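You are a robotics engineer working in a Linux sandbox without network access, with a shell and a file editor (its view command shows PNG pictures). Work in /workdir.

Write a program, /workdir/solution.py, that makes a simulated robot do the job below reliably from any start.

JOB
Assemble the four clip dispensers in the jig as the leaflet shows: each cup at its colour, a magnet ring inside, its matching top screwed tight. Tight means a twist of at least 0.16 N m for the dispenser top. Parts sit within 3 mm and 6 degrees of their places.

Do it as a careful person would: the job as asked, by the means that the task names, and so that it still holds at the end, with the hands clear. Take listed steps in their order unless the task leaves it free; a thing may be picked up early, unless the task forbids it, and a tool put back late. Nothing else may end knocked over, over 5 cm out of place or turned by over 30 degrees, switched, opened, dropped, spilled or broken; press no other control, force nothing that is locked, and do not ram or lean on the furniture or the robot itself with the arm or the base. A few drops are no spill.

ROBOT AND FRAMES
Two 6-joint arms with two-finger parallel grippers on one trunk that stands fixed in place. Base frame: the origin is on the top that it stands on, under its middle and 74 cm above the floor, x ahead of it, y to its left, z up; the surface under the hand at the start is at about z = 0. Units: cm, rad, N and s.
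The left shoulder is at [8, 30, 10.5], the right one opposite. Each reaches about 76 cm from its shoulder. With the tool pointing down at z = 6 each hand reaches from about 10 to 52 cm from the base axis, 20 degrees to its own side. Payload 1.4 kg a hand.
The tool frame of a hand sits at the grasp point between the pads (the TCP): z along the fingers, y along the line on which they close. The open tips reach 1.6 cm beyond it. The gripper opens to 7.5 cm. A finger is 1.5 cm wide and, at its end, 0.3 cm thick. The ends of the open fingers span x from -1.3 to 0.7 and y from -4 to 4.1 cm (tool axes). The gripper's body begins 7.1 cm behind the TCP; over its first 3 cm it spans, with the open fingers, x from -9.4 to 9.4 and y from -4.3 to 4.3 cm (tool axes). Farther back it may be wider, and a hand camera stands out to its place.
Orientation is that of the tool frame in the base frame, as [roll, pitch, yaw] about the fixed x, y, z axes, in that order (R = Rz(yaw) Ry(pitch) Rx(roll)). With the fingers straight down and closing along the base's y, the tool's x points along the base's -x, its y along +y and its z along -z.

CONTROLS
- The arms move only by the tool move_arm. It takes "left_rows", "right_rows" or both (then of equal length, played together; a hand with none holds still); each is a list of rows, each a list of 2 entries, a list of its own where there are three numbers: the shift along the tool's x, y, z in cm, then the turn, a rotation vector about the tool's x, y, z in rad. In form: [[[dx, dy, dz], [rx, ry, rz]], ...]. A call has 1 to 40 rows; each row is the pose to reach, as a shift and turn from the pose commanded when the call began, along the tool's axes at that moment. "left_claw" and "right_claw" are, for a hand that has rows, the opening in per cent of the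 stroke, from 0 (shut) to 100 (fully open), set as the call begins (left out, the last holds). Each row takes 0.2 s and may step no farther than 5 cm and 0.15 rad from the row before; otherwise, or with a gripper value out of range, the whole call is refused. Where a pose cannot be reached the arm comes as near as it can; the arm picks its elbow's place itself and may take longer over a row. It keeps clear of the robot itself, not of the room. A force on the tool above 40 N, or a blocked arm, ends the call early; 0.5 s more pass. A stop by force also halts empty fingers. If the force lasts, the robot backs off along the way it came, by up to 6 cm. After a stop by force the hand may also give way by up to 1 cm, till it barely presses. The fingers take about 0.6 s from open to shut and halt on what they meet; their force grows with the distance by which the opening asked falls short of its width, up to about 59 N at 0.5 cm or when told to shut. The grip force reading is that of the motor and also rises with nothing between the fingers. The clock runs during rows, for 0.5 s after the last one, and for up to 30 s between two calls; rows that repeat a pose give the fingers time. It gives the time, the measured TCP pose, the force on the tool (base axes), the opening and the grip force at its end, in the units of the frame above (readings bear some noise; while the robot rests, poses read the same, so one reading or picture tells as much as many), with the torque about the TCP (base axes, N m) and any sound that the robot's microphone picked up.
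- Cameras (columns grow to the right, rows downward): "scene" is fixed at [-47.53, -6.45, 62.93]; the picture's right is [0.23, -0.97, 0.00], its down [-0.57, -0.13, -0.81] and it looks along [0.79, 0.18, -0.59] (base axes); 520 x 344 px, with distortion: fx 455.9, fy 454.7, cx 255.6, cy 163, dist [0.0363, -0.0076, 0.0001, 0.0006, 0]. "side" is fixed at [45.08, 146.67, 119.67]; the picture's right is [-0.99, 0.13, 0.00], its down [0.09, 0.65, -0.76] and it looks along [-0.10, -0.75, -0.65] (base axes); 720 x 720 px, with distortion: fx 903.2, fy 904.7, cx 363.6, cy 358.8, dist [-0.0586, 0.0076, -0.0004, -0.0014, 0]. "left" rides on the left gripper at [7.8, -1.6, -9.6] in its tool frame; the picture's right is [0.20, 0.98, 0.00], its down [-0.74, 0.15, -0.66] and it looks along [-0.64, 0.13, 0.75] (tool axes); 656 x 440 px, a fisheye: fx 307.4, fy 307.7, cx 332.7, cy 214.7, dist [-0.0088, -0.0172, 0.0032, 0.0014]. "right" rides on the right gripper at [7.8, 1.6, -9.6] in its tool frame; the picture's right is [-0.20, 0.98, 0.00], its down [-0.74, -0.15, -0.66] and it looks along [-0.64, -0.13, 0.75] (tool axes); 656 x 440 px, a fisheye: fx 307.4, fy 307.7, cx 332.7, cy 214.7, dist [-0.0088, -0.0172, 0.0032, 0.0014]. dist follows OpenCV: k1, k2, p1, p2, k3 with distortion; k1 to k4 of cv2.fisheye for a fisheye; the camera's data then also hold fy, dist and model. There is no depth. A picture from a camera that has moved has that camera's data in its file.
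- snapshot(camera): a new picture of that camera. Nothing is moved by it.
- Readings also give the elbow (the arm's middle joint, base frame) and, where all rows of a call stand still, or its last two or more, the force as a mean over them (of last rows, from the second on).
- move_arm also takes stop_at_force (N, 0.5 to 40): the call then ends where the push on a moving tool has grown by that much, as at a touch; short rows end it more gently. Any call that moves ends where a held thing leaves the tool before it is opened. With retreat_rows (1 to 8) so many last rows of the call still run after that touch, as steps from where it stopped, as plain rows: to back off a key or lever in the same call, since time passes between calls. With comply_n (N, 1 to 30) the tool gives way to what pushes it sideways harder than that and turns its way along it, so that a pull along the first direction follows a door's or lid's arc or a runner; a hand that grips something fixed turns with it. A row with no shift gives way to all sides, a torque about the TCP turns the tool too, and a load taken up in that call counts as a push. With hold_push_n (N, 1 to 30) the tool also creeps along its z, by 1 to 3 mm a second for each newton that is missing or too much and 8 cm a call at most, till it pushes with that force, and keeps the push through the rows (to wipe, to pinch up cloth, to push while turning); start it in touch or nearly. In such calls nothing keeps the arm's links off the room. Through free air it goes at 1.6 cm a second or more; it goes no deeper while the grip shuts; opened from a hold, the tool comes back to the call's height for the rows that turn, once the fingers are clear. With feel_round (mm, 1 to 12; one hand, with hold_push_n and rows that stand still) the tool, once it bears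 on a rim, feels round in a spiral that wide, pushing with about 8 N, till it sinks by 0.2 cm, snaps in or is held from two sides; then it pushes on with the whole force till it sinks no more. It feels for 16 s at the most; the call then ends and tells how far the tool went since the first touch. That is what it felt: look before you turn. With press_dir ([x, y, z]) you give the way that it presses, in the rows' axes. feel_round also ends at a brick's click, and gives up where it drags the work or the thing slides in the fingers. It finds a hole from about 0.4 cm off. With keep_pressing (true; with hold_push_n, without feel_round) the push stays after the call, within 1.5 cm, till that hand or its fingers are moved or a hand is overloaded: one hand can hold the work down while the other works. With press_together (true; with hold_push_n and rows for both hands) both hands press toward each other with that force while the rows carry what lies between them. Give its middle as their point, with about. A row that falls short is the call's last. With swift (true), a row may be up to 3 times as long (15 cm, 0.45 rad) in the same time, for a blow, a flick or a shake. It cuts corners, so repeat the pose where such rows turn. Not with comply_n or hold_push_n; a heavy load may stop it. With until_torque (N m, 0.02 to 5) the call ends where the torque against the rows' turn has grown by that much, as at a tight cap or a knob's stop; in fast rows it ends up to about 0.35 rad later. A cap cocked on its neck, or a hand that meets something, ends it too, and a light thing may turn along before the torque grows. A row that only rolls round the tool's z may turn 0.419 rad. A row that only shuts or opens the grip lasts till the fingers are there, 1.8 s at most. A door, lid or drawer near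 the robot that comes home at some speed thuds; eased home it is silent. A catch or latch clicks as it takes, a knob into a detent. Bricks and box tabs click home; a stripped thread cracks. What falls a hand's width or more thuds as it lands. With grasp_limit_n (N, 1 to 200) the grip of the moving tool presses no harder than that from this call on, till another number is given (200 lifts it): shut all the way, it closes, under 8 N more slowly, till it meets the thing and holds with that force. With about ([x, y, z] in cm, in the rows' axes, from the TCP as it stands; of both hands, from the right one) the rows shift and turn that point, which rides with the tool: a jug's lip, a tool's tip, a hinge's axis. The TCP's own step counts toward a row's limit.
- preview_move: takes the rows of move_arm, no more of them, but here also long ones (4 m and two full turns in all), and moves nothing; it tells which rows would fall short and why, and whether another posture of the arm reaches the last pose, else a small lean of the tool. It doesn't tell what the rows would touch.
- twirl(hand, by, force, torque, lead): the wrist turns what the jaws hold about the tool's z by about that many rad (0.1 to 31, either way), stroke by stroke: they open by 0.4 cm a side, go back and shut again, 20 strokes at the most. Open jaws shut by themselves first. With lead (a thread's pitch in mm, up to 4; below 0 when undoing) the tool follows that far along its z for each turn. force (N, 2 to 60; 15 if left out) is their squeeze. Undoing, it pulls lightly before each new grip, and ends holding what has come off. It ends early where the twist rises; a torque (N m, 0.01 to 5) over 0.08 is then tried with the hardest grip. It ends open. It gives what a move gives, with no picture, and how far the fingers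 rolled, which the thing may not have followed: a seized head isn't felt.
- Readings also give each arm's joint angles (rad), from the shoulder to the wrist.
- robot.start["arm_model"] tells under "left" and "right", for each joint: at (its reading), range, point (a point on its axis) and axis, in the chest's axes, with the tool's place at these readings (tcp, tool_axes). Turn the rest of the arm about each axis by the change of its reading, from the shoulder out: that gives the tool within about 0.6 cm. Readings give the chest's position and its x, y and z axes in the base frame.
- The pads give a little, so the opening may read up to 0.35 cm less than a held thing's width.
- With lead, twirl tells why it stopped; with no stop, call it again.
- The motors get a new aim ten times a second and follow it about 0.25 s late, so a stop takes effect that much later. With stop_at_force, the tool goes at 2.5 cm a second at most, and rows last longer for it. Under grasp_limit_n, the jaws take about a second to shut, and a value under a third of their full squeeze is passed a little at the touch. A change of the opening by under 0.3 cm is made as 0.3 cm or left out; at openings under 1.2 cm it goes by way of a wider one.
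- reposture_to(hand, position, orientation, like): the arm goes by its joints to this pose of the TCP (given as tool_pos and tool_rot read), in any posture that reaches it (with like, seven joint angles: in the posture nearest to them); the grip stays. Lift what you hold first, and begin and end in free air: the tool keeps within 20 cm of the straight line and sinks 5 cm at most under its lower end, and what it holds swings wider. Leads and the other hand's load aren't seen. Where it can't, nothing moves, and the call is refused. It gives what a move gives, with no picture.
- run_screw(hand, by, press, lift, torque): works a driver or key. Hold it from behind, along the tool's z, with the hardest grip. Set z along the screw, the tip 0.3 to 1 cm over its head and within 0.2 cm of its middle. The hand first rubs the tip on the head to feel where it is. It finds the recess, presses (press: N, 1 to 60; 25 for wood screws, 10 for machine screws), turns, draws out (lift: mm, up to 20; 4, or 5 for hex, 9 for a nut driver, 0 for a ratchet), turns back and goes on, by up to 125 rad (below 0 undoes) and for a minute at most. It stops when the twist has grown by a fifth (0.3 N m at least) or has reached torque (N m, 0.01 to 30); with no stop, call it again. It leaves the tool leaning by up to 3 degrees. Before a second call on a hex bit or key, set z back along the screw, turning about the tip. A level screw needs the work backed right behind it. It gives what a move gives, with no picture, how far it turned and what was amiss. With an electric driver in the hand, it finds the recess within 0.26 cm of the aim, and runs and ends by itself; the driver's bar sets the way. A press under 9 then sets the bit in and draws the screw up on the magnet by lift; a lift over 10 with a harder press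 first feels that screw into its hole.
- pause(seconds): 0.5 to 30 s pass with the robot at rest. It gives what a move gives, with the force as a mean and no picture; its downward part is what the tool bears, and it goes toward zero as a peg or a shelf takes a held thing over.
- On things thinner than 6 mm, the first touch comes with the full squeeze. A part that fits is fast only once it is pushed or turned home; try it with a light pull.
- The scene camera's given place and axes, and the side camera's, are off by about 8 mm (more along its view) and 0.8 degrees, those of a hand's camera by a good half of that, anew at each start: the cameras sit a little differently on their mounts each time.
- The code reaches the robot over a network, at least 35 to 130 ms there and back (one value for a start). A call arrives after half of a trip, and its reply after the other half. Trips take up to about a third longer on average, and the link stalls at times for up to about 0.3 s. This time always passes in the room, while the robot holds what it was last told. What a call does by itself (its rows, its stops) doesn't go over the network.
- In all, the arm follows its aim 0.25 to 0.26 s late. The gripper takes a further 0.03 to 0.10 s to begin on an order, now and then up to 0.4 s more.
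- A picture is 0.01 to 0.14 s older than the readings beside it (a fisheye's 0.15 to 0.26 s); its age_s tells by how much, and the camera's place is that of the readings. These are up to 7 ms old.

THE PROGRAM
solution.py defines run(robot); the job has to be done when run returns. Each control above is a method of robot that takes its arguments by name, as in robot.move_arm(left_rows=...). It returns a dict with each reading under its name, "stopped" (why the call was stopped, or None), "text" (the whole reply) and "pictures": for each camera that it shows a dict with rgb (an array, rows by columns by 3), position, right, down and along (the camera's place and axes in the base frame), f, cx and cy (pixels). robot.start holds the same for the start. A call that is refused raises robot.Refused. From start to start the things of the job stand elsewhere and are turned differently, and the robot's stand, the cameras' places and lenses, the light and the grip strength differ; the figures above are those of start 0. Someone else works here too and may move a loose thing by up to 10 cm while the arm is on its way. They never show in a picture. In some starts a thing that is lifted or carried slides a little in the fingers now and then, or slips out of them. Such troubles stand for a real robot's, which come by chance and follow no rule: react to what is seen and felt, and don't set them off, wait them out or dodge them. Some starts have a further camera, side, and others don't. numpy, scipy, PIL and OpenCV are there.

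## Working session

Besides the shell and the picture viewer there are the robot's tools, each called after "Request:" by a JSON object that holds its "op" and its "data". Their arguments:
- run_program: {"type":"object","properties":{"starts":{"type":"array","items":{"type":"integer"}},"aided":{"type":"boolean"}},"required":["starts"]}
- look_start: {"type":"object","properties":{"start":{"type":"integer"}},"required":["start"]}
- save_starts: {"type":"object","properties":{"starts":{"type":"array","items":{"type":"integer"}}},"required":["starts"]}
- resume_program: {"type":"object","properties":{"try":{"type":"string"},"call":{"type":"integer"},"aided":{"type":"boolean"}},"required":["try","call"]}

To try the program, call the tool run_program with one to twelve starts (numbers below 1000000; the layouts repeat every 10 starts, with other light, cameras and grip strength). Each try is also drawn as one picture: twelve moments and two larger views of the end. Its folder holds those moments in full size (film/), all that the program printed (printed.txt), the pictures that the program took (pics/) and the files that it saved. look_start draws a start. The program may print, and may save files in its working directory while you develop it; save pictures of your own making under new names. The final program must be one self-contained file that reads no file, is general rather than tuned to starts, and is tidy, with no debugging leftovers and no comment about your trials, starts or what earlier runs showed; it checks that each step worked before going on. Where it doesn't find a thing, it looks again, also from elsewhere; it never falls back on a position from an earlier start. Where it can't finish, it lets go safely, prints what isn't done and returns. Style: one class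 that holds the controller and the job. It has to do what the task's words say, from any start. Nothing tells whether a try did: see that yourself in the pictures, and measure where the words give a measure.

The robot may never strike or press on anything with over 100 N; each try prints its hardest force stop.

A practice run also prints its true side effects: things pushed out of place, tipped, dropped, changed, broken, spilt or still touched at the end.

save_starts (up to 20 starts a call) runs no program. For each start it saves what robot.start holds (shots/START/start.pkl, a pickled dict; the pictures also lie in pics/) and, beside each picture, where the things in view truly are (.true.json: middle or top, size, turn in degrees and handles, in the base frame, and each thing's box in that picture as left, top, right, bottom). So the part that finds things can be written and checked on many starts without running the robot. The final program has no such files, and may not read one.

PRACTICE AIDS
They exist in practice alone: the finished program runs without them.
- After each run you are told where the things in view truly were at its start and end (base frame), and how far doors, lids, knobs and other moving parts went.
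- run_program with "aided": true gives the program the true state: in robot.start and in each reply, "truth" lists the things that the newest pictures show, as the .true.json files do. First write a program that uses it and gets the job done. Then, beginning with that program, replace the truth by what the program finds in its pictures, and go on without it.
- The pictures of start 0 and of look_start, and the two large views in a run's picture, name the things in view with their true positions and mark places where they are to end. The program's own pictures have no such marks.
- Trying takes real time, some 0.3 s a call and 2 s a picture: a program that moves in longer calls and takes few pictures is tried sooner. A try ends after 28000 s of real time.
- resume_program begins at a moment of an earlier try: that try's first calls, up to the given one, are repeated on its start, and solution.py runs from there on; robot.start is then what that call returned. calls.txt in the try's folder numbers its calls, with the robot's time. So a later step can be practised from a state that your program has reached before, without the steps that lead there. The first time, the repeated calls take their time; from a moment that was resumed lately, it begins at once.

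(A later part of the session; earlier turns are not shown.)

```bash
cd /workdir && cat src/a_head.py
```

```text
"""Assemble four clip dispensers in a jig: cups, then magnet rings, then screw tops.

The arms are soft and their readings are a few degrees off, so every grasp and every
insertion is steered by the hand's camera: outlines of the jig and of the parts are fitted
to each picture, which gives the true pose of the hand, of the target and of what is held.
Lengths are in cm, angles in rad, poses are 4 x 4 matrices in the base frame.
"""
from itertools import product
from types import SimpleNamespace as Record

import cv2
import numpy as np
from numpy.linalg import inv, norm
from scipy.ndimage import map_coordinates
from scipy.optimize import least_squares
from scipy.spatial.distance import cdist
from scipy.spatial.transform import Rotation

UP = np.array([0.0, 0.0, 1.0])
COLOURS = ("red", "blue", "green", "yellow")

# The jig: x runs along the pockets, y toward the colour labels.
POCKETS = (13.5, 4.5, -4.5, -13.5)
PLATE_TOP, POCKET_FLOOR, POCKET_RIM = 0.8, 0.9, 2.0
LABEL_Y = 4.2

# The parts, each with its origin in the middle of its underside.
PARTS = [*product(["cup"], COLOURS), ("ring", "black"), *product(["top"], COLOURS)]
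HEIGHT = {"cup": 5.8, "ring": 0.95, "top": 1.9}
SHOULDER_HEIGHT, MOUTH = 4.5, 5.8
RING_SEAT, TOP_LOOSE, TOP_TIGHT = 5.4, 5.3, 4.8
RADIUS = {"cup": 2.27, "ring": 1.6, "top": 2.32}

# The leaflet's board, and its rows of four coloured drawings as (first spot, step).
BOARD_HALF, BOARD_LENGTH, BOARD_LEAN = 21.0, 30.5, np.radians(30)
BOARD_ROWS = (((9.25, 7.0), (2.82, 0.0)), ((-3.8, 9.0), (2.58, -0.56)),
              ((-3.85, 21.65), (2.6, -0.56)), ((-7.75, 13.3), (-2.85, 0.0)),
              ((-17.3, 8.95), (2.62, -0.55)))

# The hand. A finger's corners are (x, thickness, z) in the tool frame.
STROKE = 7.5
FINGERTIP = (0.68, 0.125, 1.5)
FINGER = np.array([(0.65, 0, 1.55), (-0.6, 0, 1.55), (0.65, 0.25, 1.55), (-0.6, 0.25, 1.55),
                   (0.85, 0, 0), (-1.6, 0, 0), (0.85, 0.35, 0), (-1.6, 0.35, 0),
                   (0.85, 0, -1.8), (-2.6, 0, -1.8), (0.85, 0.65, -1.8), (-2.6, 0.65, -1.8),
                   (0.85, 0, -3.6), (-3.7, 0, -3.6), (0.85, 1.5, -3.6), (-3.7, 1.5, -3.6),
                   (0.85, 0, -5.5), (-5.0, 0, -5.5), (0.85, 2.35, -5.5), (-5.0, 2.35, -5.5),
                   (0.85, 0, -7.2), (-7.5, 0, -7.2), (0.85, 2.35, -7.2), (-7.5, 2.35, -7.2)])
BODY = np.array([(x, y, -8.8, 1.9) for x in (-7.6, -4.4, -1.2) for y in (-2.8, 0, 2.8)]
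                + [(-4.4, 0, z, 3.5) for z in (-12, -16, -20, -24)] + [(3, 0, -11.5, 1.8)])

# The arm's six joints among its readings, and how far friction makes each trail its aim.
JOINTS = [0, 1, 3, 4, 5, 6]
SHOULDER, WRIST = 1, [3, 4, 5]
LAG = np.radians([[0.33, 0.3, 0.75, 0.65, 0.65, 0.6], [0.4, 0.3, 0.75, 0.6, 0.7, 0.65]])
LAG_PER_REACH = np.radians([[0, 0.032, 0.015, 0, 0, 0], [0, 0.02, 0, 0, 0, 0]])

# A grasp puts the point of the pads at (x, z) of the tool against this height of the part.
PAD_POINT = {"cup": (-0.3, 0.0), "ring": (-0.05, 1.3), "top": (-0.15, 1.0)}
GRIP_HEIGHT = {"cup": 3.7, "ring": 0.65, "top": 1.05}
DEPTH_PLAY = {"cup": 1.2, "ring": 0.3, "top": 0.6}
GRIP_FORCE = {"cup": 30, "ring": 40, "top": 40}

# Parts are assembled with the fingers swung forward a little, which eases the reach.
WORK_TILT = 0.12
RELAY_TILTS = np.radians(np.arange(-15, 61, 7.5))

# Screwing: the wrist's roll each way, the push as a depth of command, and torques in N m.
ROLL_RANGE, PRESS = 1.78, 1.0
SEAT_TORQUE, TIGHT_TORQUE = 0.15, 0.42
LEAST_TURN, BRISK_TURN, MOST_TURN = np.radians([340, 425, 800])

STEP_BUDGET = 100

# Places to look from, as (position, yaw, tilt) for the left hand.
LOOKOUTS = (((31, 19, 17), -0.5, 0.12), ((40, 26, 14), -0.6, 0.12), ((21, 7, 15), -1.1, 0.1),
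            ((42, 33, 16), 0.1, 0.3), ((20, 22, 16), -0.6, 0.1), ((28, 34, 16), 0.2, 0.1),
            ((54, 32, 14), 0, 0.5), ((13, 12, 14), -1.4, 0), ((17, -4, 14), -1.3, 0.3),
            ((44, 42, 14), 0.5, 0.4), ((50, 22, 14), -0.1, 0.4), ((22, 36, 14), 0.9, 0))
RIGHT_REST = ((24, -34, 15), -0.2, 0)
RIGHT_LOOKOUTS = (((23, -26, 15), 0.2, 0), ((22, -14, 15), 0.5, 0.1), ((20, -5, 16), 0.4, 0.1))

# Doubts: standard deviations of a pose's shift and turn, and of an edge's place in pixels.
EDGE_BIAS = 1.0
FIXED = np.full(6, 1e-5)
LOST = np.array([1.5, 1.5, 1.5, 0.04, 0.04, 0.04])
IN_POCKET = np.array([0.1, 0.1, 0.01, 1e-4, 1e-4, 1e-4])
ON_CUP = np.array([0.15, 0.15, 0.2, 1e-4, 1e-4, 1e-4])
DRIFT = np.array([0.25, 0.25, 0.25, 0.01, 0.01, 0.01])
IN_HAND = np.array([0.4, 0.1, 0.4, 0.02, 0.15, 0.02])
LYING = {"cup": np.array([1, 1, 0.02, 1e-3, 1e-3, 0.5]),
         "ring": np.array([1, 1, 0.02, 1e-3, 1e-3, 1e-4]),
         "top": np.array([1, 1, 0.02, 1e-3, 1e-3, 1e-4])}


class Trouble(Exception):
    """A step did not work out."""


def altered(record, **changes):
    return Record(**{**vars(record), **changes})


# ---------------------------------------------------------------------------- geometry

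def pose(position=(0, 0, 0), turn=(0, 0, 0)):
    """The pose with this position and this rotation vector."""
    result = np.eye(4)
    result[:3, :3] = cv2.Rodrigues(np.asarray(turn, float))[0]
    result[:3, 3] = position
    return result


def frame_of(axes, position):
    left, _, right = np.linalg.svd(np.transpose(axes))
    result = pose(position)
    result[:3, :3] = left @ right
    return result


def upright(x, y, z, yaw=0.0):
    return pose((x, y, z), (0, 0, yaw))


def tool_pose(position, yaw, tilt=0.0):
    """Fingers down, camera behind them when facing yaw, fingers swung forward by tilt."""
    return upright(*position, yaw) @ pose(turn=(0, np.pi - tilt, 0))


def turn_of(rotation):
    """The rotation vector of a matrix that turns by less than half a turn."""
    axis = 0.5 * np.array([rotation[2, 1] - rotation[1, 2], rotation[0, 2] - rotation[2, 0],
                           rotation[1, 0] - rotation[0, 1]])
    size = norm(axis)
    return axis * np.arctan2(size, 0.5 * (np.trace(rotation[:3, :3]) - 1)) / max(size, 1e-12)


def difference(goal, start):
    """Shift and turn from start to goal, along the base's axes."""
    return np.r_[goal[:3, 3] - start[:3, 3], turn_of(goal[:3, :3] @ start[:3, :3].T)]


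def nudged(start, step):
    """The pose shifted by step[:3] and turned about its origin by step[3:], in base axes."""
    result = pose(turn=step[3:]) @ start
    result[:3, 3] = start[:3, 3] + step[:3]
    return result


def raised(start, height):
    return pose((0, 0, height)) @ start


def carried(frame, points):
    return np.asarray(points, float) @ frame[:3, :3].T + frame[:3, 3]


def yaw_of(frame):
    """The heading of a thing or of a tool, from its y axis."""
    return np.arctan2(-frame[0, 1], frame[1, 1])


def lean_of(frame):
    return np.arccos(np.clip(frame[2, 2], -1, 1))


def apart(one, other):
    return norm(one[:2, 3] - other[:2, 3])


def wrapped(angle, period=2 * np.pi):
    return (angle + period / 2) % period - period / 2


def backed(tool, distance):
    return tool @ pose((0, 0, -distance))


def eased(length, pace):
    """Shares of a way, a row each, that begin and end slowly and never step beyond pace."""
    count = int(1.3 * length / pace) + 4
    return (1 - np.cos(np.pi * np.arange(1, count + 1) / count)) / 2


def box_distance(points, low, high):
    beyond = np.maximum(np.subtract(low, points), np.subtract(points, high))
    return norm(np.maximum(beyond, 0), axis=1) + np.minimum(beyond.max(axis=1), 0)


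def post_distance(points, radius, height):
    flat = np.c_[norm(points[:, :2], axis=1), points[:, 2]]
    return box_distance(flat, (-radius, -height), (radius, height))


def part_distance(part, points):
    points = carried(inv(part.pose), points)
    radius, height = RADIUS[part.kind], HEIGHT[part.kind]
    if part.kind == "cup":
        return np.minimum(box_distance(points, (-radius, -radius, 0), (radius, radius, SHOULDER_HEIGHT)),
                          post_distance(points, 1.9, height))
    return post_distance(points, radius, height)


def jig_distance(jig, points):
    points = carried(inv(jig), points)
    walls = [box_distance(points, (x - 3.15, -3.15, -1), (x + 3.15, 3.15, POCKET_RIM)) for x in POCKETS]
    return np.min(walls + [box_distance(points, (-19.5, -3.8, -1), (19.5, 5.2, PLATE_TOP))], axis=0)


def board_distance(board, points):
    """The leaflet with its rear support, as a wedge."""
    x, y, z = carried(inv(board), points).T
    face = np.max([z * np.sin(BOARD_LEAN) - y * np.cos(BOARD_LEAN), -y, y - 19.5 + 0.13 * z,
                   z - BOARD_LENGTH * np.cos(BOARD_LEAN)], axis=0)
    return box_distance(np.c_[x, face], (-BOARD_HALF, -99), (BOARD_HALF, 0))


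def trunk_distance(points):
    """The camera pole on its foot, and the two arms' pedestals."""
    pole = points + np.outer(np.maximum(points[:, 2] - 10, 0), (0.3, 0, 0))
    pedestal = np.c_[points[:, 0] - 6, abs(points[:, 1]) - 30, points[:, 2]]
    return np.min([post_distance(points, 5, 5), post_distance(points, 3.5, 10),
                   post_distance(pole, 2.2, 99), post_distance(pedestal, 5, 14),
                   box_distance(pedestal, (-3.5, -10, -1), (3.5, 10, 1))], axis=0)


# ---------------------------------------------------------------------------- outlines

def circle(radius, count):
    angles = np.arange(count) * 2 * np.pi / count
    normals = np.c_[np.cos(angles), np.sin(angles), np.zeros(count)]
    return radius * normals, normals


def segment(start, end, count):
    """Points on a straight edge that has the solid on its left."""
    points = np.c_[np.linspace(start, end, count), np.zeros(count)]
    normal = np.cross(points[-1] - points[0], UP)
    return points, np.tile(normal / norm(normal), (count, 1))


def rectangle(x0, x1, y0, y1, along, across, corner=0.25):
    sides = (segment((x0 + corner, y0), (x1 - corner, y0), along),
             segment((x1, y0 + corner), (x1, y1 - corner), across),
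             segment((x1 - corner, y1), (x0 + corner, y1), along),
             segment((x0, y1 - corner), (x0, y0 + corner), across))
    return tuple(np.vstack(part) for part in zip(*sides))


def prism(shape, low, high, tint, hole=False, faint_top=False):
    """Both rims of an upright prism, as samples for the edge search.

    The upper rim may be faint: its samples then help the fit, but are not missed.
    """
    points, normals = shape
    count = len(points)
    return Record(points=np.vstack([points + low * UP, points + high * UP]),
                  normals=np.vstack([normals, normals]) * (-1 if hole else 1),
                  face=np.repeat([-1.0, 1.0], count), tint=np.full(2 * count, tint, object),
                  sure=np.repeat([True, not faint_top], count))


def joined(prisms):
    return Record(**{key: np.concatenate([getattr(part, key) for part in prisms]) for key in vars(prisms[0])})


def portion(outline, chosen):
    return Record(**{key: values[chosen] for key, values in vars(outline).items()})


def band_outline(tint):
    return prism(circle(1.87, 36), 5.25, 5.75, tint)


def neck_outline(tint):
    return joined([band_outline(tint), prism(circle(1.62, 24), 5.38, 5.7, tint, hole=True)])


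def eye_outline(count):
    """The hole through a ring, whose shape shows how the ring leans."""
    return prism(circle(0.97, count), 0.0, 0.9, "black", hole=True)


def part_outline(kind, tint):
    if kind == "cup":
        foot = rectangle(-2.25, 2.25, -2.25, 2.25, 16, 16, 0.35)
        return joined([prism(foot, 0.06, 1.25, tint, faint_top=True), neck_outline(tint)])
    if kind == "ring":
        return joined([prism(circle(1.6, 36), 0.06, 0.85, tint), eye_outline(18)])
    return joined([prism(circle(2.29, 44), 0.0, 1.8, tint),
                   prism(circle(0.98, 18), 1.66, 1.77, tint, hole=True)])


def new_part(kind, tint, frame):
    return Record(kind=kind, tint=tint, pose=frame, outline=part_outline(kind, tint),
                  doubt=LYING[kind], seen=True)


def open_for(part):
    return 2 * RADIUS[part.kind] + 1.8


def jig_outline(order):
    prisms = []
    for x, colour in zip(POCKETS, order):
        prisms += [prism(rectangle(x - 2.2, x + 2.2, LABEL_Y - 0.7, LABEL_Y + 0.7, 12, 4), 0.87, 0.87, colour),
                   prism(segment((x - 2.8, -3.13), (x + 2.8, -3.13), 10), 1.95, 1.95, "wood")]
    edges = [segment((19.2, 5.16), (-19.2, 5.16), 60), segment((19.49, -3.4), (19.49, 4.9), 16),
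             segment((-19.49, 4.9), (-19.49, -3.4), 16)]
    edges += [segment((x - 0.6, -3.78), (x + 0.6, -3.78), 4) for x in (-18.4, -9, 0, 9, 18.4)]
    return joined(prisms + [prism(edge, 0.0, PLATE_TOP, "wood") for edge in edges])


# ---------------------------------------------------------------------------- pictures

def project(picture, camera, points):
    """Pixels of points in a fisheye picture taken from this camera pose."""
    local = (np.asarray(points, float) - camera[:3, 3]) @ camera[:3, :3]
    off_axis = np.hypot(local[..., 0], local[..., 1]) + 1e-9
    angle = np.minimum(np.arctan2(off_axis, local[..., 2]), 1.4)
    scale = angle * np.polyval(np.r_[picture["dist"][::-1], 1], angle ** 2) / off_axis
    return np.stack([picture["cx"] + picture["f"] * scale * local[..., 0],
                     picture["cy"] + picture["fy"] * scale * local[..., 1]], axis=-1)


def sight_lines(picture, camera, pixels):
    flat = (np.asarray(pixels, float) - (picture["cx"], picture["cy"])) / (picture["f"], picture["fy"])
    radius = norm(flat, axis=-1, keepdims=True) + 1e-9
    angle = radius
    for _ in range(8):
        angle = radius / np.polyval(np.r_[picture["dist"][::-1], 1], angle ** 2)
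    return np.concatenate([flat * np.sin(angle) / radius, np.cos(angle)], axis=-1) @ camera[:3, :3].T


def on_level(picture, camera, pixels, height):
    lines = sight_lines(picture, camera, pixels)
    return camera[:3, 3] + lines * (height - camera[2, 3]) / np.minimum(lines[..., 2:], -1e-3)


def sampled(image, pixels, order=0, outside=0):
    return map_coordinates(image, [pixels[..., 1], pixels[..., 0]], order=order, cval=outside)


def tints_of(rgb):
    """For each tint a mask, and an image whose slope marks that tint's edges."""
    image = rgb.astype(np.float32)
    brightest = image.max(axis=2)
    plain = (brightest > 0.6 * np.percentile(brightest, 85)) & (image.min(axis=2) > 0.67 * brightest)
    image *= 150 / np.median(image[plain], axis=0)
    red, green, blue = image.transpose(2, 0, 1)
    smooth = cv2.GaussianBlur(image, (0, 0), 0.7) / 255
    hue, saturation, value = cv2.cvtColor(smooth, cv2.COLOR_RGB2HSV).transpose(2, 0, 1)
    vivid = saturation * value > 0.045
    masks = {"red": ((hue < 22) | (hue > 345)) & (saturation > 0.5) & vivid,
             "yellow": (hue > 44) & (hue < 70) & (saturation > 0.45) & vivid,
             "green": (hue > 85) & (hue < 165) & (saturation > 0.35) & vivid,
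             "blue": (hue > 195) & (hue < 245) & (saturation > 0.33) & vivid,
             "wood": (hue > 22) & (hue < 46) & (saturation > 0.22) & (value > 0.1),
             "black": (value < 0.29) & (saturation * value < 0.06)}
    slopes = {"red": red - green, "yellow": green - blue, "green": green - red,
              "blue": blue - red, "wood": red - blue, "black": -image.mean(axis=2)}
    return {tint: mask.astype(np.uint8) for tint, mask in masks.items()}, slopes


def finger_points(width):
    return [np.c_[FINGER[:, 0], side * (width / 2 + FINGER[:, 1]), FINGER[:, 2]] for side in (-1, 1)]


def covered(mask, picture, camera, solids):
    """The mask with these convex solids painted into it."""
    painted = np.zeros_like(mask)
    for solid in solids:
        corners = project(picture, camera, solid).round().astype(np.int32)
        cv2.fillConvexPoly(painted, cv2.convexHull(corners), 1)
    return mask | cv2.dilate(painted, np.ones((5, 5), np.uint8))


def hidden_mask(picture, mount, width):
    """Where the hand's own fingers and body, or the edge of the lens, hide the view."""
    rows, columns = picture["rgb"].shape[:2]
    mask = np.ones((rows, columns), np.uint8)
    cv2.circle(mask, (round(picture["cx"]), round(picture["cy"])), columns // 2 - 8, 0, -1)
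    mask[:3] = mask[-3:] = 1
    solids = [finger[k:k + 8] for finger in finger_points(width) for k in range(0, len(FINGER) - 4, 4)]
    solids += [[(x, y + dy, z) for x in (0.8, -7) for dy in (0, 2) for z in (-6.1, -10)]
               for y in range(-6, 6, 2)]
    return covered(mask, picture, mount, solids)


def find_edges(view, camera, frame, outline, reach):
    """Search across an outline's silhouette, up to reach pixels, for the picture's edges."""
    toward = (inv(frame) @ camera)[:3, 3] - outline.points
    on_silhouette = ((toward * outline.normals).sum(axis=1) > 0) != (toward[:, 2] * outline.face > 0)
    points, normals, face, tint, sure = (part[on_silhouette] for part in vars(outline).values())
    pixels, ahead, beyond = (project(view.picture, camera, carried(frame, points + 0.01 * step))
                             for step in (0, np.cross(UP, normals), normals + face[:, None] * UP))
    along = (ahead - pixels) / (norm(ahead - pixels, axis=1, keepdims=True) + 1e-12)
    across = along[:, ::-1] * (1, -1)
    across *= np.sign(((beyond - pixels) * across).sum(axis=1, keepdims=True))
    seen = sampled(view.hidden, pixels, outside=1) == 0
    points, pixels, along, across, tint = (part[seen] for part in (points, pixels, along, across, tint))
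    steps = np.arange(-reach - 1.5, reach + 1.6, 0.5)
    offsets, found = np.zeros(len(points)), np.zeros(len(points), bool)
    for name in set(tint):
        chosen = tint == name
        line = pixels[chosen, None] + across[chosen, None] * steps[:, None]
        strip = line + np.array([-1, 0, 1])[:, None, None, None] * along[chosen, None]
        tinted, light = (sampled(view.slopes[key], strip, 1).mean(axis=0) for key in (name, "black"))
        drop = tinted[:, :-4] - tinted[:, 4:] + 0.5 * abs(light[:, :-4] - light[:, 4:])
        before, here, after = drop[:, :-2], drop[:, 1:-1], drop[:, 2:]
        inner = sampled(view.masks[name], line)
        usable = ((here >= before) & (here > after) & (here > 11)
                  & (inner[:, :-6] | inner[:, 1:-5] > 0)
                  & (sampled(view.hidden, line[:, 3:-3], outside=1) == 0))
        merit = usable * here * (1 - 0.5 * (steps[3:-3] / (reach + 0.5)) ** 2)
        best = np.arange(len(line)), merit.argmax(axis=1)
        bend = np.minimum(before[best] - 2 * here[best] + after[best], -1e-6)
        offsets[chosen] = steps[3:-3][best[1]] + np.clip(0.25 * (before[best] - after[best]) / bend, -0.5, 0.5)
        found[chosen] = usable[best]
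    return Record(points=points[found], pixels=(pixels + across * offsets[:, None])[found],
                  across=across[found], sure=sure[seen][found], visible=sure[seen].sum(),
                  share=sure[seen].sum() / max(1, sure.sum()))


def fit_outlines(view, bodies, camera_doubt, reaches):
    """Move the view's camera and the bodies, each within its doubt, till the outlines fit.

    A doubt holds six standard deviations (shift and turn, base axes); the camera turns about
    the TCP. Blur may bloat or shrink each outline as a whole, which is left out of the fit.
    Sets each body's pose, its number of fitting edge samples and their share.
    """
    priors = [view.tool] + [body.pose for body in bodies]
    poses = list(priors)
    stiffness = np.concatenate([camera_doubt] + [body.doubt for body in bodies]) ** -2.0
    for reach in reaches:
        edges = [find_edges(view, poses[0] @ view.mount, frame, body.outline, reach)
                 for body, frame in zip(bodies, poses[1:])]
        for tolerance in (reach / 2, reach / 3, reach / 5):
            hessian = np.diag(stiffness)
            gradient = stiffness * np.concatenate([difference(*pair) for pair in zip(poses, priors)])
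            for index, (body, edge) in enumerate(zip(bodies, edges), 1):
                points = carried(poses[index], edge.points)
                probes = points + np.vstack([np.zeros(3), 1e-3 * np.eye(3)])[:, None]
                gaps = ((project(view.picture, poses[0] @ view.mount, probes) - edge.pixels)
                        * edge.across).sum(axis=-1)
                slope = (gaps[1:] - gaps[0]).T / 1e-3
                jacobian = np.hstack([-slope, -np.cross(points - poses[0][:3, 3], slope),
                                      slope, np.cross(points - poses[index][:3, 3], slope)])
                weights = 1 / (tolerance ** 2 + gaps[0] ** 2)
                unknowns = np.r_[0:6, 6 * index:6 * index + 6]
                bloat = weights @ jacobian / (weights.sum() + EDGE_BIAS ** -2)
                weighted = weights[:, None] * (jacobian - bloat)
                hessian[np.ix_(unknowns, unknowns)] += weighted.T @ jacobian
                gradient[unknowns] += weighted.T @ gaps[0]
                body.hits = int((edge.sure & (abs(gaps[0]) < 1.0)).sum())
                body.match, body.share = body.hits / max(edge.visible, 1), edge.share
            steps = -np.linalg.solve(hessian, gradient).reshape(-1, 6)
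            poses = [nudged(*pair) for pair in zip(poses, steps)]
    for body, frame in zip(bodies, poses[1:]):
        body.pose = frame
    return poses[0]


def find_fingertips(pictures):
    """The pixels of both open fingertips, which stay dark while the background changes."""
    image = np.max([picture["rgb"][..., 0] for picture in pictures], axis=0).astype(np.float32)
    dark = (image < 0.45 * np.percentile(image, 80)).astype(np.uint8)
    labels = cv2.connectedComponents(cv2.morphologyEx(dark, cv2.MORPH_OPEN, np.ones((3, 3))))[1]
    middle = image.shape[1] // 2
    rows, columns = np.nonzero(labels == np.bincount(labels[-30:, middle - 60:middle + 60].ravel())[1:].argmax() + 1)
    tips = []
    for side in (-1, 1):
        finger = abs(columns - middle - side * 90) < 70
        row = rows[finger].min()
        column = round(columns[finger & (rows < row + 3)].mean())
        patch = image[row - 8:row + 9, column - 8:column + 9]
        limit = (np.median(patch[:5]) + np.percentile(patch[-5:], 15)) / 2
        fine = (cv2.resize(patch, None, fx=8, fy=8, interpolation=cv2.INTER_CUBIC) < limit).astype(np.uint8)
        parts = cv2.connectedComponents(fine)[1]
        v, u = np.nonzero(parts == np.bincount(parts[-8:].ravel())[1:].argmax() + 1)
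        tips.append((column - 8.5 + (u[v < v.min() + 24].mean() + 0.5) / 8, row - 8.5 + (v.min() + 0.5) / 8))
    return np.array(tips)


def find_labels(view):
    """The jig's four labels in the picture, as (colour, pixel), in the order of its pockets."""
    camera = view.tool @ view.mount
    labels = []
    for colour in COLOURS:
        count, parts, stats, centres = cv2.connectedComponentsWithStats(view.masks[colour] & (1 - view.hidden))
        options = []
        for index in np.nonzero(stats[1:, cv2.CC_STAT_AREA] > 80)[0] + 1:
            blob = (parts == index).astype(np.uint8)
            border = cv2.dilate(blob, np.ones((7, 7))) > cv2.dilate(blob, np.ones((5, 5)))
            flat = on_level(view.picture, camera, np.argwhere(blob)[:, ::-1], PLATE_TOP)
            short, long = sorted(cv2.minAreaRect(flat[:, :2].astype(np.float32))[1])
            if view.masks["wood"][border].mean() > 0.6 and 0.8 < short < 2.5 and 3 < long < 6.5:
                options.append((abs(long - 4.4) + abs(short - 1.4), colour, centres[index]))
        if not options:
            return None
        labels.append(min(options, key=lambda option: option[0])[1:])
    places = on_level(view.picture, camera, [pixel for _, pixel in labels], PLATE_TOP)
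    axis = np.linalg.svd(places - places.mean(axis=0))[2][0]
    beside = [project(view.picture, camera, places + side * 4 * np.cross(UP, axis)) for side in (-1, 1)]
    wood = [sampled(view.masks["wood"], pixels).sum() for pixels in beside]
    along = places @ axis * (1 if wood[0] > wood[1] else -1)
    if wood[0] == wood[1] or abs(np.diff(np.sort(along)) - 9).max() > 2.5:
        return None
    return [labels[index] for index in np.argsort(-along)]


def candidates(view, kind, tint, centre, span):
    """Places within span of centre where a level cut through the picture looks like the part."""
    cell = 0.15
    axis = np.arange(-span - 3, span + 3, cell)
    x, y = np.meshgrid(centre[0] + axis, centre[1] + axis)
    distance = np.hypot(*np.mgrid[-21:22, -21:22]) * cell
    cuts = {"cup": ((5.5, 1.62, 1.9, 0.8), (5.5, 2.3, 2.7, -0.35), (5.5, 0, 1.2, -0.15), (1.1, 1.3, 2.2, 0.45)),
            "ring": ((0.8, 1.1, 1.5, 1.1), (0.8, 2.0, 2.4, -0.8), (0.5, 0, 0.6, -0.3)),
            "top": ((1.75, 1.2, 2.1, 1.1), (1.75, 2.7, 3.1, -0.6), (1.75, 0, 0.7, -0.4))}[kind]
    camera = view.tool @ view.mount
    score = np.zeros(x.shape, np.float32)
    for height, inner, outer, weight in cuts:
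        pixels = project(view.picture, camera, np.dstack([x, y, np.full_like(x, height)]))
        seen = sampled(1 - view.hidden, pixels).astype(np.float32)
        band = ((distance >= inner) & (distance <= outer)).astype(np.float32)
        band /= band.sum()
        score += (weight * cv2.filter2D(seen * sampled(view.masks[tint], pixels), -1, band)
                  / np.maximum(cv2.filter2D(seen, -1, band), 0.6))
    peaks = (score == cv2.dilate(score, np.ones((15, 15)))) & (score > 0.45)
    ranked = np.argsort(-score[peaks])[:8]
    return np.c_[x[peaks], y[peaks]][ranked]


def find_board(views, jig):
    """The leaflet's pose from its coloured drawings: origin mid-bottom, y toward its back."""
    spots = np.array([[np.add(first, np.multiply(step, k)) for first, step in BOARD_ROWS] for k in range(4)])
    spots = np.dstack([spots[..., 0], spots[..., 1] * np.sin(BOARD_LEAN), spots[..., 1] * np.cos(BOARD_LEAN)])
    nearness = [[np.exp(-cv2.distanceTransform(1 - (view.masks[colour] & (1 - view.hidden)), cv2.DIST_L2, 3) / 6)
                 for colour in COLOURS] for view in views]
    best, score = carried(jig, (0, -13, 0)) * (1, 1, 0) + (0, 0, yaw_of(jig) + np.pi), 0.0
    for span, swing, count in ((20, 0.6, 20), (2, 0.08, 5)):
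        shifts = np.mgrid[-count:count + 1, -count:count + 1, :1].reshape(3, -1).T * span / count
        trials = []
        for yaw in best[2] + np.linspace(-swing, swing, count + 1):
            points = carried(upright(best[0], best[1], 0, yaw), spots) + shifts[:, None, None]
            total = 0
            for view, maps in zip(views, nearness):
                pixels = project(view.picture, view.tool @ view.mount, points)
                total = total + sum(sampled(maps[k], pixels[:, k]).sum(axis=1) for k in range(4))
            trials.append((total.max(), *(best[:2] + shifts[total.argmax(), :2]), yaw))
        score, *best = max(trials)
        best = np.array(best)
    return upright(best[0], best[1], 0, best[2]), score


# ---------------------------------------------------------------------------- kinematics

def chain(arm, angles, skew):
    """The tool's pose at these joint angles, and the frames of the links that carry the joints.

    skew displaces the last joint with the hand; it stands for all errors of the readings.
    """
    frame, links = np.eye(4), []
    for axis, point, angle in zip(arm.axes, arm.points, angles - arm.reference):
        links.append(frame @ skew if len(links) == 5 else frame)
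        joint = pose(turn=axis * angle)
        joint[:3, 3] = point - joint[:3, :3] @ point
        frame = links[-1] @ joint
    return frame @ arm.tool, np.array(links)


def forward(arm, angles, skew=np.eye(4)):
    return chain(arm, angles, skew)[0]


def jacobian_of(arm, angles, skew):
    tool, links = chain(arm, angles, skew)
    axes = np.einsum("jik,jk->ji", links[:, :3, :3], arm.axes)
    points = np.einsum("jik,jk->ji", links[:, :3, :3], arm.points) + links[:, :3, 3]
    return tool, np.vstack([np.cross(axes, tool[:3, 3] - points).T, axes.T])


def inverse(arm, goal, seed, skew=np.eye(4)):
    """Joint angles near the seed that put the tool at the goal, or None."""
    angles = np.array(seed, float)
    for _ in range(30):
        tool, jacobian = jacobian_of(arm, angles, skew)
        error = difference(goal, tool)
        if abs(error).max() < 1e-5:
            return angles
        step = np.linalg.lstsq(jacobian, error, rcond=None)[0]
        angles += step / max(1, abs(step).max() / 0.4)
    return None
```

```bash
cd /workdir && cat src/b_ctrl.py
```

```text
class DispenserJob:
    """The controller of both arms, and the job."""

    def __init__(self, robot):
        self.robot = robot
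        self.left, self.right = (self.new_hand(name) for name in ("left", "right"))
        self.jig = self.board = None
        self.order = COLOURS
        self.loose = []
        self.placed = {}
        self.done = set()
        self.missed_at = None
        self.take_readings(robot.start)

    def new_hand(self, name):
        start = self.robot.start
        model, chest = start["arm_model"][name], frame_of(start["chest axes"], start["chest position"])
        axes = np.array(model["axis"])[JOINTS] @ chest[:3, :3].T
        hand = Record(name=name, axes=axes / norm(axes, axis=1, keepdims=True),
                      points=carried(chest, model["point"])[JOINTS],
                      tool=chest @ frame_of(model["tool_axes"], model["tcp"]),
                      reference=np.array(model["at"])[JOINTS], limits=np.array(model["range"])[JOINTS],
                      side=1 if name == "left" else -1, skew=np.eye(4), held=None, ready=False)
        picture = start["pictures"][name]
        hand.mount = inv(hand.tool) @ frame_of([picture[key] for key in ("right", "down", "along")],
                                               picture["position"])
        return hand

    # ------------------------------------------------------------------------ motors

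    def take_readings(self, reply):
        self.reply = reply
        for hand in (self.left, self.right):
            hand.angles = np.array(reply[hand.name + "_joint angles"])[JOINTS]
            hand.width = reply[hand.name + "_gripper_width"]

    def tool(self, hand):
        """Where the tool truly is, as far as the last picture tells."""
        return forward(hand, hand.angles, hand.skew)

    def anchor(self, hand):
        """Command the arm to where it stands, so that its command is known again."""
        hand.aim, hand.command = hand.angles.copy(), forward(hand, hand.angles)
        self.take_readings(self.robot.reposture_to(
            hand=hand.name, position=hand.command[:3, 3].tolist(),
            orientation=Rotation.from_matrix(hand.command[:3, :3]).as_euler("xyz").tolist(),
            like=list(self.reply[hand.name + "_joint angles"])))

    def play(self, hand, aims, opening=None, **options):
        """Send the motors through these joint aims, a row each; False if until_torque ends it."""
        rows, last = [], hand.command
        aims = np.clip(aims, hand.limits[:, 0] + 0.005, hand.limits[:, 1] - 0.005)
        for aim in aims:
            goal = forward(hand, aim)
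            step = difference(goal, last)
            count = int(max(norm(step[:3]) / 4.5, norm(step[3:]) / 0.135)) + 1
            rows += [nudged(last, step * (k + 1) / count) for k in range(count)]
            last = goal
        if opening is not None:
            options[hand.name + "_claw"] = float(np.clip(100 * opening / STROKE, 0, 100))
        for first in range(0, len(rows), 40):
            steps = [inv(hand.command) @ row for row in rows[first:first + 40]]
            options[hand.name + "_rows"] = [[step[:3, 3].tolist(), turn_of(step).tolist()] for step in steps]
            self.take_readings(self.robot.move_arm(**options))
            reason = self.reply["stopped"]
            if reason or "out of reach" in self.reply["text"]:
                trace('STOP', reason, '|', self.reply['text'][:250].replace('\n', ' '), self.reply[hand.name + '_ft_torque'], self.reply.get('sound'))  #D
                self.anchor(hand)
                if "until_torque" in options and any(word in str(reason) for word in ("torque", "twist")):
                    return False
                raise Trouble(f"the {hand.name} arm was stopped: {reason or 'out of reach'}")
            hand.command = hand.command @ steps[-1]
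        hand.aim = aims[-1]
        return True

    def lead(self, hand, angles, way):
        """How far each aim has to run ahead for its joint to turn this way."""
        reach = norm(forward(hand, angles)[:2, 3] - hand.points[0, :2])
        back, ahead = LAG + reach * LAG_PER_REACH
        return np.where(way > 0, ahead, -back) * (way != 0)

    def follow(self, hand, path, relax=True, **options):
        """Lead the joints along a path of readings, each aim ahead by its joint's friction."""
        aims, lead, turned = [], np.zeros(6), hand.angles
        for angles in path:
            moving = abs(angles - turned) > 0.001
            lead = np.where(moving, self.lead(hand, angles, angles - turned), lead)
            turned = np.where(moving, angles, turned)
            aims.append(angles + lead)
        return self.play(hand, aims + [aims[-1]] * 2 + [path[-1]] * relax, **options)

    def grip(self, hand, opening, **options):
        self.play(hand, [hand.aim], opening, **options)

    def trim(self, hand, steps):
        """Turn some joints a little and leave the others stuck in their friction."""
        way = np.sign(steps)
        ahead = np.maximum(way * (hand.aim - hand.angles), way * self.lead(hand, hand.angles, way))
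        start = np.where(way, hand.angles + way * ahead, hand.aim)
        self.play(hand, [start + steps * share for share in (0.3, 0.7, 1, 1)])

    # ------------------------------------------------------------------------ ways

    def solve(self, hand, goal, seed):
        """The joint readings at which the tool is truly at the goal, and how far out of range they are."""
        if seed is None:
            bearing = self.bearing(hand, goal)
            seed = (-hand.side * bearing, 0.5, 1.4, 1.1, 1.57, hand.side * wrapped(yaw_of(goal) - bearing))
        angles = inverse(hand, goal, seed, hand.skew)
        if angles is None or angles[2] < 0.45:
            return None, 0.12
        return angles, 0.025 + max(*(hand.limits[:, 0] - angles), *(angles - hand.limits[:, 1]))

    def posture(self, hand, goal, seed=None):
        angles, excess = self.solve(hand, goal, seed)
        return None if excess > 0 else angles

    def leaning(self, hand, goal, seed=None):
        """As posture, but with the fingers swung outward as far as the wrist's range asks."""
        bearing, lean = self.bearing(hand, goal), 0
        for _ in range(12):
            turn = lean * np.array([0, 0, 0, np.sin(bearing), -np.cos(bearing), 0])
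            angles, excess = self.solve(hand, nudged(goal, turn), seed)
            if excess <= 0:
                return angles if lean < 0.5 else None
            lean += 0.003 + 0.4 * excess
        return None

    def bearing(self, hand, frame):
        return np.arctan2(*(frame[:3, 3] - hand.points[0])[1::-1])

    def line(self, hand, angles, goal, pace=3.0):
        """Postures along the straight way from these angles to the goal, or None."""
        start, path = forward(hand, angles, hand.skew), []
        step = difference(goal, start)
        for share in eased(max(norm(step[:3]), 30 * norm(step[3:])), pace):
            angles = self.leaning(hand, nudged(start, step * share), angles)
            if angles is None:
                return None
            path.append(angles)
        return path

    def swing(self, hand, start, end):
        """Postures from start to end with the joints turning evenly and the height kept even."""
        first, last = (forward(hand, angles, hand.skew) for angles in (start, end))
        path = []
        for share in eased(max(apart(first, last), 30 * abs(end - start).max()), 3.0):
            angles = start + share * (end - start)
            tool = forward(hand, angles, hand.skew)
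            tool[2, 3] = first[2, 3] + share * (last[2, 3] - first[2, 3])
            level = self.leaning(hand, tool, angles)
            path.append(angles if level is None else level)
        return path

    def hull(self, hand, angles, width):
        """Balls that fill the forearm, the hand and its load: centres and radii."""
        tool, links = chain(hand, angles, hand.skew)
        elbow, wrist, motor = (carried(links[k], hand.points[k]) for k in (2, 3, 4))
        fine = np.vstack(finger_points(width))
        fine = np.vstack([fine, (fine[::2] + fine[1::2]) / 2])
        if hand.held:
            fine = np.vstack([fine, carried(hand.held.pose, hand.held.outline.points[::4])])
        centres = np.vstack([carried(tool, np.vstack([fine, BODY[:, :3], hand.mount[:3, 3]])),
                             motor, np.linspace(wrist, elbow, 5)])
        return centres, np.r_[np.zeros(len(fine)), BODY[:, 3], 2.2, 4.5, np.full(5, 3.5)]

    def clearance(self, hand, angles, width, ignore=None):
        """The least distance from this posture to the room, the other arm and the parts not at ignore."""
        points, radii = self.hull(hand, angles, width)
        other = self.right if hand.name == "left" else self.left
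        centres, sizes = self.hull(other, other.angles, other.width)
        gaps = [points[:, 2] + 1.0 * (radii == 0), trunk_distance(points) - 1,
                (cdist(points, centres) - sizes).min(axis=1) - 2]
        gaps += [part_distance(part, points) for part in self.parts()
                 if ignore is None or apart(part.pose, ignore) > 1]
        if self.jig:
            gaps.append(jig_distance(self.jig.pose, points))
        if self.board is not None:
            gaps.append(board_distance(self.board, points) - 0.5)
        return (np.min(gaps, axis=0) - radii).min()

    def lifted(self, hand, angles, height):
        """The posture drawn back along the fingers toward this height, as far as the arm reaches."""
        tool = forward(hand, angles, hand.skew)
        for distance in np.arange((tool[2, 3] - height) / tool[2, 2], 0.5, -1.5):
            higher = self.leaning(hand, backed(tool, distance), angles)
            if higher is not None:
                return higher
        return angles

    def routes(self, hand, end):
        """Ways to a posture, the lowest and most direct first."""
        # An empty hand passes over any part that may have been moved; a load is carried low.
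        lowest = 2.8 + hand.held.pose[2, 3] if hand.held else 8.3
        for height, radius in product(lowest + np.array([0, 2, 4, 6, 8, 11, 15]), (None, 27)):
            up, over = (self.lifted(hand, angles, height) for angles in (hand.angles, end))
            stations = [up, over]
            if radius:
                for angles in (up, over):
                    tool = forward(hand, angles, hand.skew)
                    bearing = self.bearing(hand, tool)
                    tool[:2, 3] = hand.points[0, :2] + radius * np.array([np.cos(bearing), np.sin(bearing)])
                    tool[2, 3] = max(height, tool[2, 3])
                    stations.insert(-1, self.leaning(hand, tool, angles))
            if any(station is None for station in stations):
                continue
            legs = [self.swing(hand, *pair) for pair in zip(stations, stations[1:])]
            if up is not hand.angles:
                legs.insert(0, self.line(hand, hand.angles, forward(hand, up, hand.skew)))
            if over is not end:
                legs.append(self.line(hand, over, forward(hand, end, hand.skew)))
            if all(legs):
                yield sum(legs, [])

    def travel(self, hand, goal, opening=None):
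        """Take the tool to the goal by a way that keeps clear of everything."""
        end = self.leaning(hand, goal)
        if end is None:
            raise Trouble(f"the {hand.name} arm does not reach")
        width = max(hand.width, opening or 0)
        best, least = None, 1.2
        for path in self.routes(hand, end):
            room = np.array([self.clearance(hand, angles, width) for angles in path])
            places = np.array([forward(hand, angles, hand.skew)[:3, 3] for angles in path])
            wanted = np.minimum(*(room[k] - 0.2 + 0.25 * norm(places - places[k], axis=1) for k in (0, -1)))
            shortfall = (np.minimum(wanted, 2.0) - room).max()
            if shortfall < least:
                best, least = path, shortfall
            if shortfall <= 0:
                break
        if best is None:
            raise Trouble(f"the {hand.name} arm has no free way")
        trace('travel', hand.name, goal[:3, 3], len(best), 'short', least, 'zmax', max(forward(hand, a)[2, 3] for a in best))  #D
        self.follow(hand, best, opening=opening)

    def move(self, hand, goal, pace=2.0, **options):
        path = self.line(hand, hand.angles, goal, pace)
        if path is None:
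            raise Trouble(f"the {hand.name} arm does not reach")
        self.follow(hand, path, **options)

    # ------------------------------------------------------------------------ looking

    def parts(self):
        return self.loose + list(self.placed.values())

    def uncovered(self):
        """The parts that no top hides."""
        return self.loose + [part for (kind, slot), part in self.placed.items()
                             if kind == "top" or ("top", slot) not in self.placed]

    def snapshot(self, hand):
        picture = self.robot.snapshot(camera=hand.name)["pictures"][hand.name]
        return Record(picture=picture, angles=hand.angles.copy(), width=hand.width)

    def prepare(self, hand, view):
        view.masks, view.slopes = tints_of(view.picture["rgb"])
        view.hidden = hidden_mask(view.picture, hand.mount, view.width)
        view.mount, view.tool = hand.mount, forward(hand, view.angles, hand.skew)
        return view

    def adopt(self, hand, view, tool):
        """Take a fitted tool pose as the truth about this arm's readings."""
        read, links = chain(hand, view.angles, np.eye(4))
        view.tool, hand.skew = tool, inv(links[5]) @ tool @ inv(read) @ links[5]

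    def calibrate_mount(self, hand, views):
        """Shift the camera on the hand so that the fingertips appear where they are seen."""
        pictures = [self.robot.start["pictures"][hand.name]] + [view.picture for view in views]
        lines = sight_lines(pictures[0], hand.mount, find_fingertips(pictures))
        span = STROKE + 2 * FINGERTIP[1]
        depths = np.linalg.lstsq(np.c_[-lines[0], lines[1]], (0, span, 0), rcond=None)[0]
        position = np.array([FINGERTIP[0], 0, FINGERTIP[2]]) - depths @ lines / 2
        trace('mount', position)  #D
        if norm(position - hand.mount[:3, 3]) > 2.5:
            return False
        hand.mount[:3, 3] = position
        return True

    def locate_jig(self, hand, view):
        """Find the jig by its labels and, from it, how far off this arm's readings are."""
        labels = find_labels(view)
        if labels is None:
            return False
        order, pixels = zip(*labels)
        places = on_level(view.picture, view.tool @ view.mount, pixels, PLATE_TOP)
        along = places[0] - places[-1]
        seen = upright(*places.mean(axis=0)[:2], 0, np.arctan2(along[1], along[0])) @ pose((0, -LABEL_Y, 0))
        jig = Record(outline=jig_outline(order), doubt=np.array([3, 3, 1e-3, 1e-4, 1e-4, 0.2]))
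        doubt = np.array([0.1, 0.1, 0.5, 0.05, 0.05, 0.005])
        spots = [(x, LABEL_Y, PLATE_TOP) for x in POCKETS]

        def gaps(steps):
            frame, tool = nudged(seen, steps[6:] * jig.doubt), nudged(view.tool, steps[:6] * doubt)
            return np.r_[(project(view.picture, tool @ view.mount, carried(frame, spots)) - pixels).ravel(), steps]

        steps = least_squares(gaps, np.zeros(12)).x
        jig.pose = nudged(seen, steps[6:] * jig.doubt)
        rough = altered(view, tool=nudged(view.tool, steps[:6] * doubt))
        tool = fit_outlines(rough, [jig], doubt, (9, 6, 4, 2.5, 2.5))
        if jig.match < 0.55:
            return False
        self.order = order
        self.jig = altered(jig, pose=upright(*jig.pose[:2, 3], 0, yaw_of(jig.pose)), doubt=FIXED)
        self.adopt(hand, view, tool)
        return True

    def relocate(self, hand, view):
        """Find how far off an arm's readings are by trying many tilts against the known things."""
        trials = []
        for turn in product((-0.07, 0, 0.07), repeat=3):
            rough = altered(view, tool=nudged(view.tool, np.r_[0, 0, 0, turn]))
            bodies = [altered(self.exposed(rough, body), doubt=FIXED) for body in [self.jig] + self.uncovered()]
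            tool = fit_outlines(rough, bodies, LOST, (14, 9, 5, 3, 2.5))
            trials.append((sum(body.hits for body in bodies), bodies[0].match, tool))
        hits, match, tool = max(trials, key=lambda trial: trial[0])
        trace('relocate', hits, match, difference(tool, view.tool) * DEG, sorted(t[0] for t in trials)[-8:])  #D
        if hits < 100 or match < 0.5:
            return False
        self.adopt(hand, view, tool)
        return True

    def square_up(self, hand, views):
        """Shift and turn the jig so that the hand's places, as seen from it, agree with the readings."""
        seen, read = (np.array([tool[:2, 3] @ (1, 1j) for tool in tools]) for tools in
                      ([view.tool for view in views], [forward(hand, view.angles) for view in views]))
        turn = np.angle(np.vdot(seen - seen.mean(), read - read.mean()))
        shift = read.mean() - seen.mean() * np.exp(1j * turn)
        change = upright(shift.real, shift.imag, 0, turn)
        self.jig.pose = change @ self.jig.pose
        return change

    def exposed(self, view, body):
        """The body with those samples of its outline that neither the jig nor another part hides."""
        points = carried(body.pose, body.outline.points)
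        lines = (view.tool @ view.mount)[:3, 3] - points
        lines /= norm(lines, axis=1, keepdims=True)
        probes = np.concatenate([points + lines * distance for distance in (0.6, 1, 1.5, 2.2, 3.2, 4.5, 6, 8)])
        gaps = [jig_distance(self.jig.pose, probes)]
        gaps += [part_distance(part, probes) for part in self.parts() if apart(part.pose, body.pose) > 1]
        return altered(body, outline=portion(body.outline, np.reshape(gaps, (-1, len(points))).min(axis=0) > 0.15))

    def register(self, hand, view, reaches=(14, 9, 5, 3, 2.5), doubt=DRIFT):
        """Fit the camera to the jig and to the known parts together; they follow the fit."""
        camera = inv(view.tool @ view.mount)
        parts = [part for part in self.uncovered() if norm(carried(camera, part.pose[:3, 3])) < 30]
        trials = [self.exposed(view, body) for body in [self.jig] + parts]
        self.adopt(hand, view, fit_outlines(view, trials, doubt, reaches))
        view.jig_hits = trials[0].hits
        for part in self.parts():
            part.seen = False
        for part, trial in zip(parts, trials[1:]):
            part.seen = trial.match > 0.5 and trial.hits > 14
            part.stat = f"{trial.hits}/{trial.match:.2f}"  #D
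            if part.seen and trial.share > 0.3:
                part.pose = trial.pose

    def watch_load(self, hand, view):
        """Measure how the held part sits in the fingers, and mask it for the other fits."""
        part = altered(hand.held, doubt=IN_HAND)
        fit_outlines(altered(view, tool=np.eye(4)), [part], FIXED, (16, 10, 6, 4, 2.5, 2.5))
        trace('  load', part.hits, part.match, difference(part.pose, hand.held.pose) * DEG)  #D
        if part.match < 0.3:
            raise Trouble(f"the {part.kind} is not seen in the fingers")
        # Distance is poorly seen, so it may change only as much as the part has moved in the picture.
        step, ray = (part.pose[:3, 3] - start[:3, 3] for start in (hand.held.pose, hand.mount))
        ray /= norm(ray)
        limit = 1.5 * max(norm(np.cross(step, ray)) - 0.05, 0)
        part.pose[:3, 3] += ray * (np.clip(step @ ray, -limit, limit) - step @ ray)
        hand.held.pose = part.pose
        view.hidden = covered(view.hidden, view.picture, view.mount, [carried(part.pose, part.outline.points)])

    def look(self, hand):
        view = self.prepare(hand, self.snapshot(hand))
        if hand.held:
            self.watch_load(hand, view)
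        before = view.tool  #D
        self.register(hand, view)
        trace('  look', view.jig_hits, " ".join([p.kind[0] + p.tint[0] + p.stat for p in self.parts() if p.seen][:3]), difference(view.tool, before) * DEG)  #D
        if hand.held: trace('     held', hand.held.pose[:3, 3], vs_truth(self, view.tool @ hand.held.pose, hand.held.kind))  #D
        return view

    def detect(self, view, kind, tint):
        """All parts of this kind and tint that stand on the table in this view, the surest first."""
        camera = view.tool @ view.mount
        centre = camera[:2, 3] + 12 * camera[:2, 2]
        found = []
        for x, y in candidates(view, kind, tint, centre, 26):
            sight = np.linspace((x, y, 0), camera[:3, 3], 12)
            if board_distance(self.board, sight).min() < 0.5 or jig_distance(self.jig.pose, sight[:1]) < 0:
                continue
            trials = [new_part(kind, tint, upright(x, y, 0, yaw))
                      for yaw in (np.arange(4) * np.pi / 8 if kind == "cup" else [0])]
            for trial in trials:
                fit_outlines(view, [trial], FIXED, (5, 3, 2.5))
            best = max(trials, key=lambda trial: trial.hits)
            if best.match > 0.55 and best.share > 0.5 and best.hits > 20:
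                found.append(best)
        found.sort(key=lambda part: -part.hits)
        return [part for index, part in enumerate(found)
                if all(apart(part.pose, other.pose) > 2.5 for other in found[:index])]

    def unplaced(self, kind, tint):
        """How many parts of this kind and tint have to lie on the table."""
        away = list(self.placed.values()) + [hand.held for hand in (self.left, self.right) if hand.held]
        return (4 if kind == "ring" else 1) - sum((part.kind, part.tint) == (kind, tint) for part in away)

    def lying(self, kind, tint):
        return [part for part in self.loose if (part.kind, part.tint) == (kind, tint)]

    def forget(self, part):
        self.loose = [other for other in self.loose if other is not part]

    def scan(self, view):
        """Search a view for all loose parts; a sighting replaces the nearest or oldest record."""
        for kind, tint in PARTS:
            count = self.unplaced(kind, tint)
            for part in self.detect(view, kind, tint)[:count] if count else []:
                known = self.lying(kind, tint)
                same = [other for other in known if apart(other.pose, part.pose) < 2.5]
                if not same: trace('  new', kind, tint, part.pose[:2, 3], deg(yaw_of(part.pose)), part.hits, part.match, [k.pose[:2, 3] for k in known])  #D
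                if same or len(known) >= count:
                    self.forget((same or sorted(known, key=lambda other: other.seen))[0])
                part.doubt = 0.3 * part.doubt
                self.loose.append(part)

    def survey(self):
        """Look round with the left hand for the jig, the leaflet and the parts."""
        hand, views = self.left, []
        self.anchor(hand)
        for index, lookout in enumerate(LOOKOUTS):
            if self.jig and index > 3:
                break
            self.travel(hand, tool_pose(*lookout), STROKE)
            views.append(self.snapshot(hand))
            if index > 0 and not self.jig and self.calibrate_mount(hand, views):
                if any(self.locate_jig(hand, self.prepare(hand, view)) for view in views):
                    for view in views:
                        self.register(hand, self.prepare(hand, view))
                    self.board = find_board(views, self.jig.pose)[0]
        if not self.jig:
            raise Trouble("the jig is not to be seen")
        for view in views:
            self.register(hand, self.prepare(hand, view))
        change = self.square_up(hand, [view for view in views if view.jig_hits > 100])
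        for view in views:
            self.adopt(hand, view, change @ view.tool)
        self.board, score = find_board(views, self.jig.pose)
        trace('jig', self.jig.pose[:2, 3], deg(yaw_of(self.jig.pose)), [v.jig_hits for v in views], 'board', self.board[:2, 3], deg(yaw_of(self.board)), score)  #D
        for view in views:
            self.scan(view)
        hand.ready = True

    def enlist_right(self):
        """Calibrate the right hand's camera and find its arm's errors, with the left hand out of the way."""
        hand, views = self.right, []
        self.travel(self.left, tool_pose(*LOOKOUTS[5]))
        self.anchor(hand)
        for lookout in RIGHT_LOOKOUTS:
            self.travel(hand, tool_pose(*lookout), STROKE)
            views.append(self.snapshot(hand))
        hand.ready = self.calibrate_mount(hand, views) and self.relocate(hand, self.prepare(hand, views[-1]))
        if not hand.ready:
            raise Trouble("the right hand does not see the jig")

    def search(self, kind, tints):
        """Look round till a loose part of this kind is seen, first where one went missing."""
        hand, places = self.left, [tool_pose(*lookout) for lookout in LOOKOUTS]
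        if self.missed_at is not None:
            places.sort(key=lambda place: apart(place @ pose((-5, 0, 0)), self.missed_at))
            places[:0] = [tool_pose(carried(upright(*self.missed_at[:2, 3], 13, yaw), (-8, 0, 0)), yaw, WORK_TILT)
                          for yaw in self.bearing(hand, self.missed_at) + np.array([0, -0.9, 0.9])]
        for place in places:
            try:
                self.travel(hand, place, STROKE)
            except Trouble:
                continue
            self.scan(self.look(hand))
            if any(self.lying(kind, tint) for tint in tints):
                return
        raise Trouble(f"a {kind} is nowhere to be seen")
```

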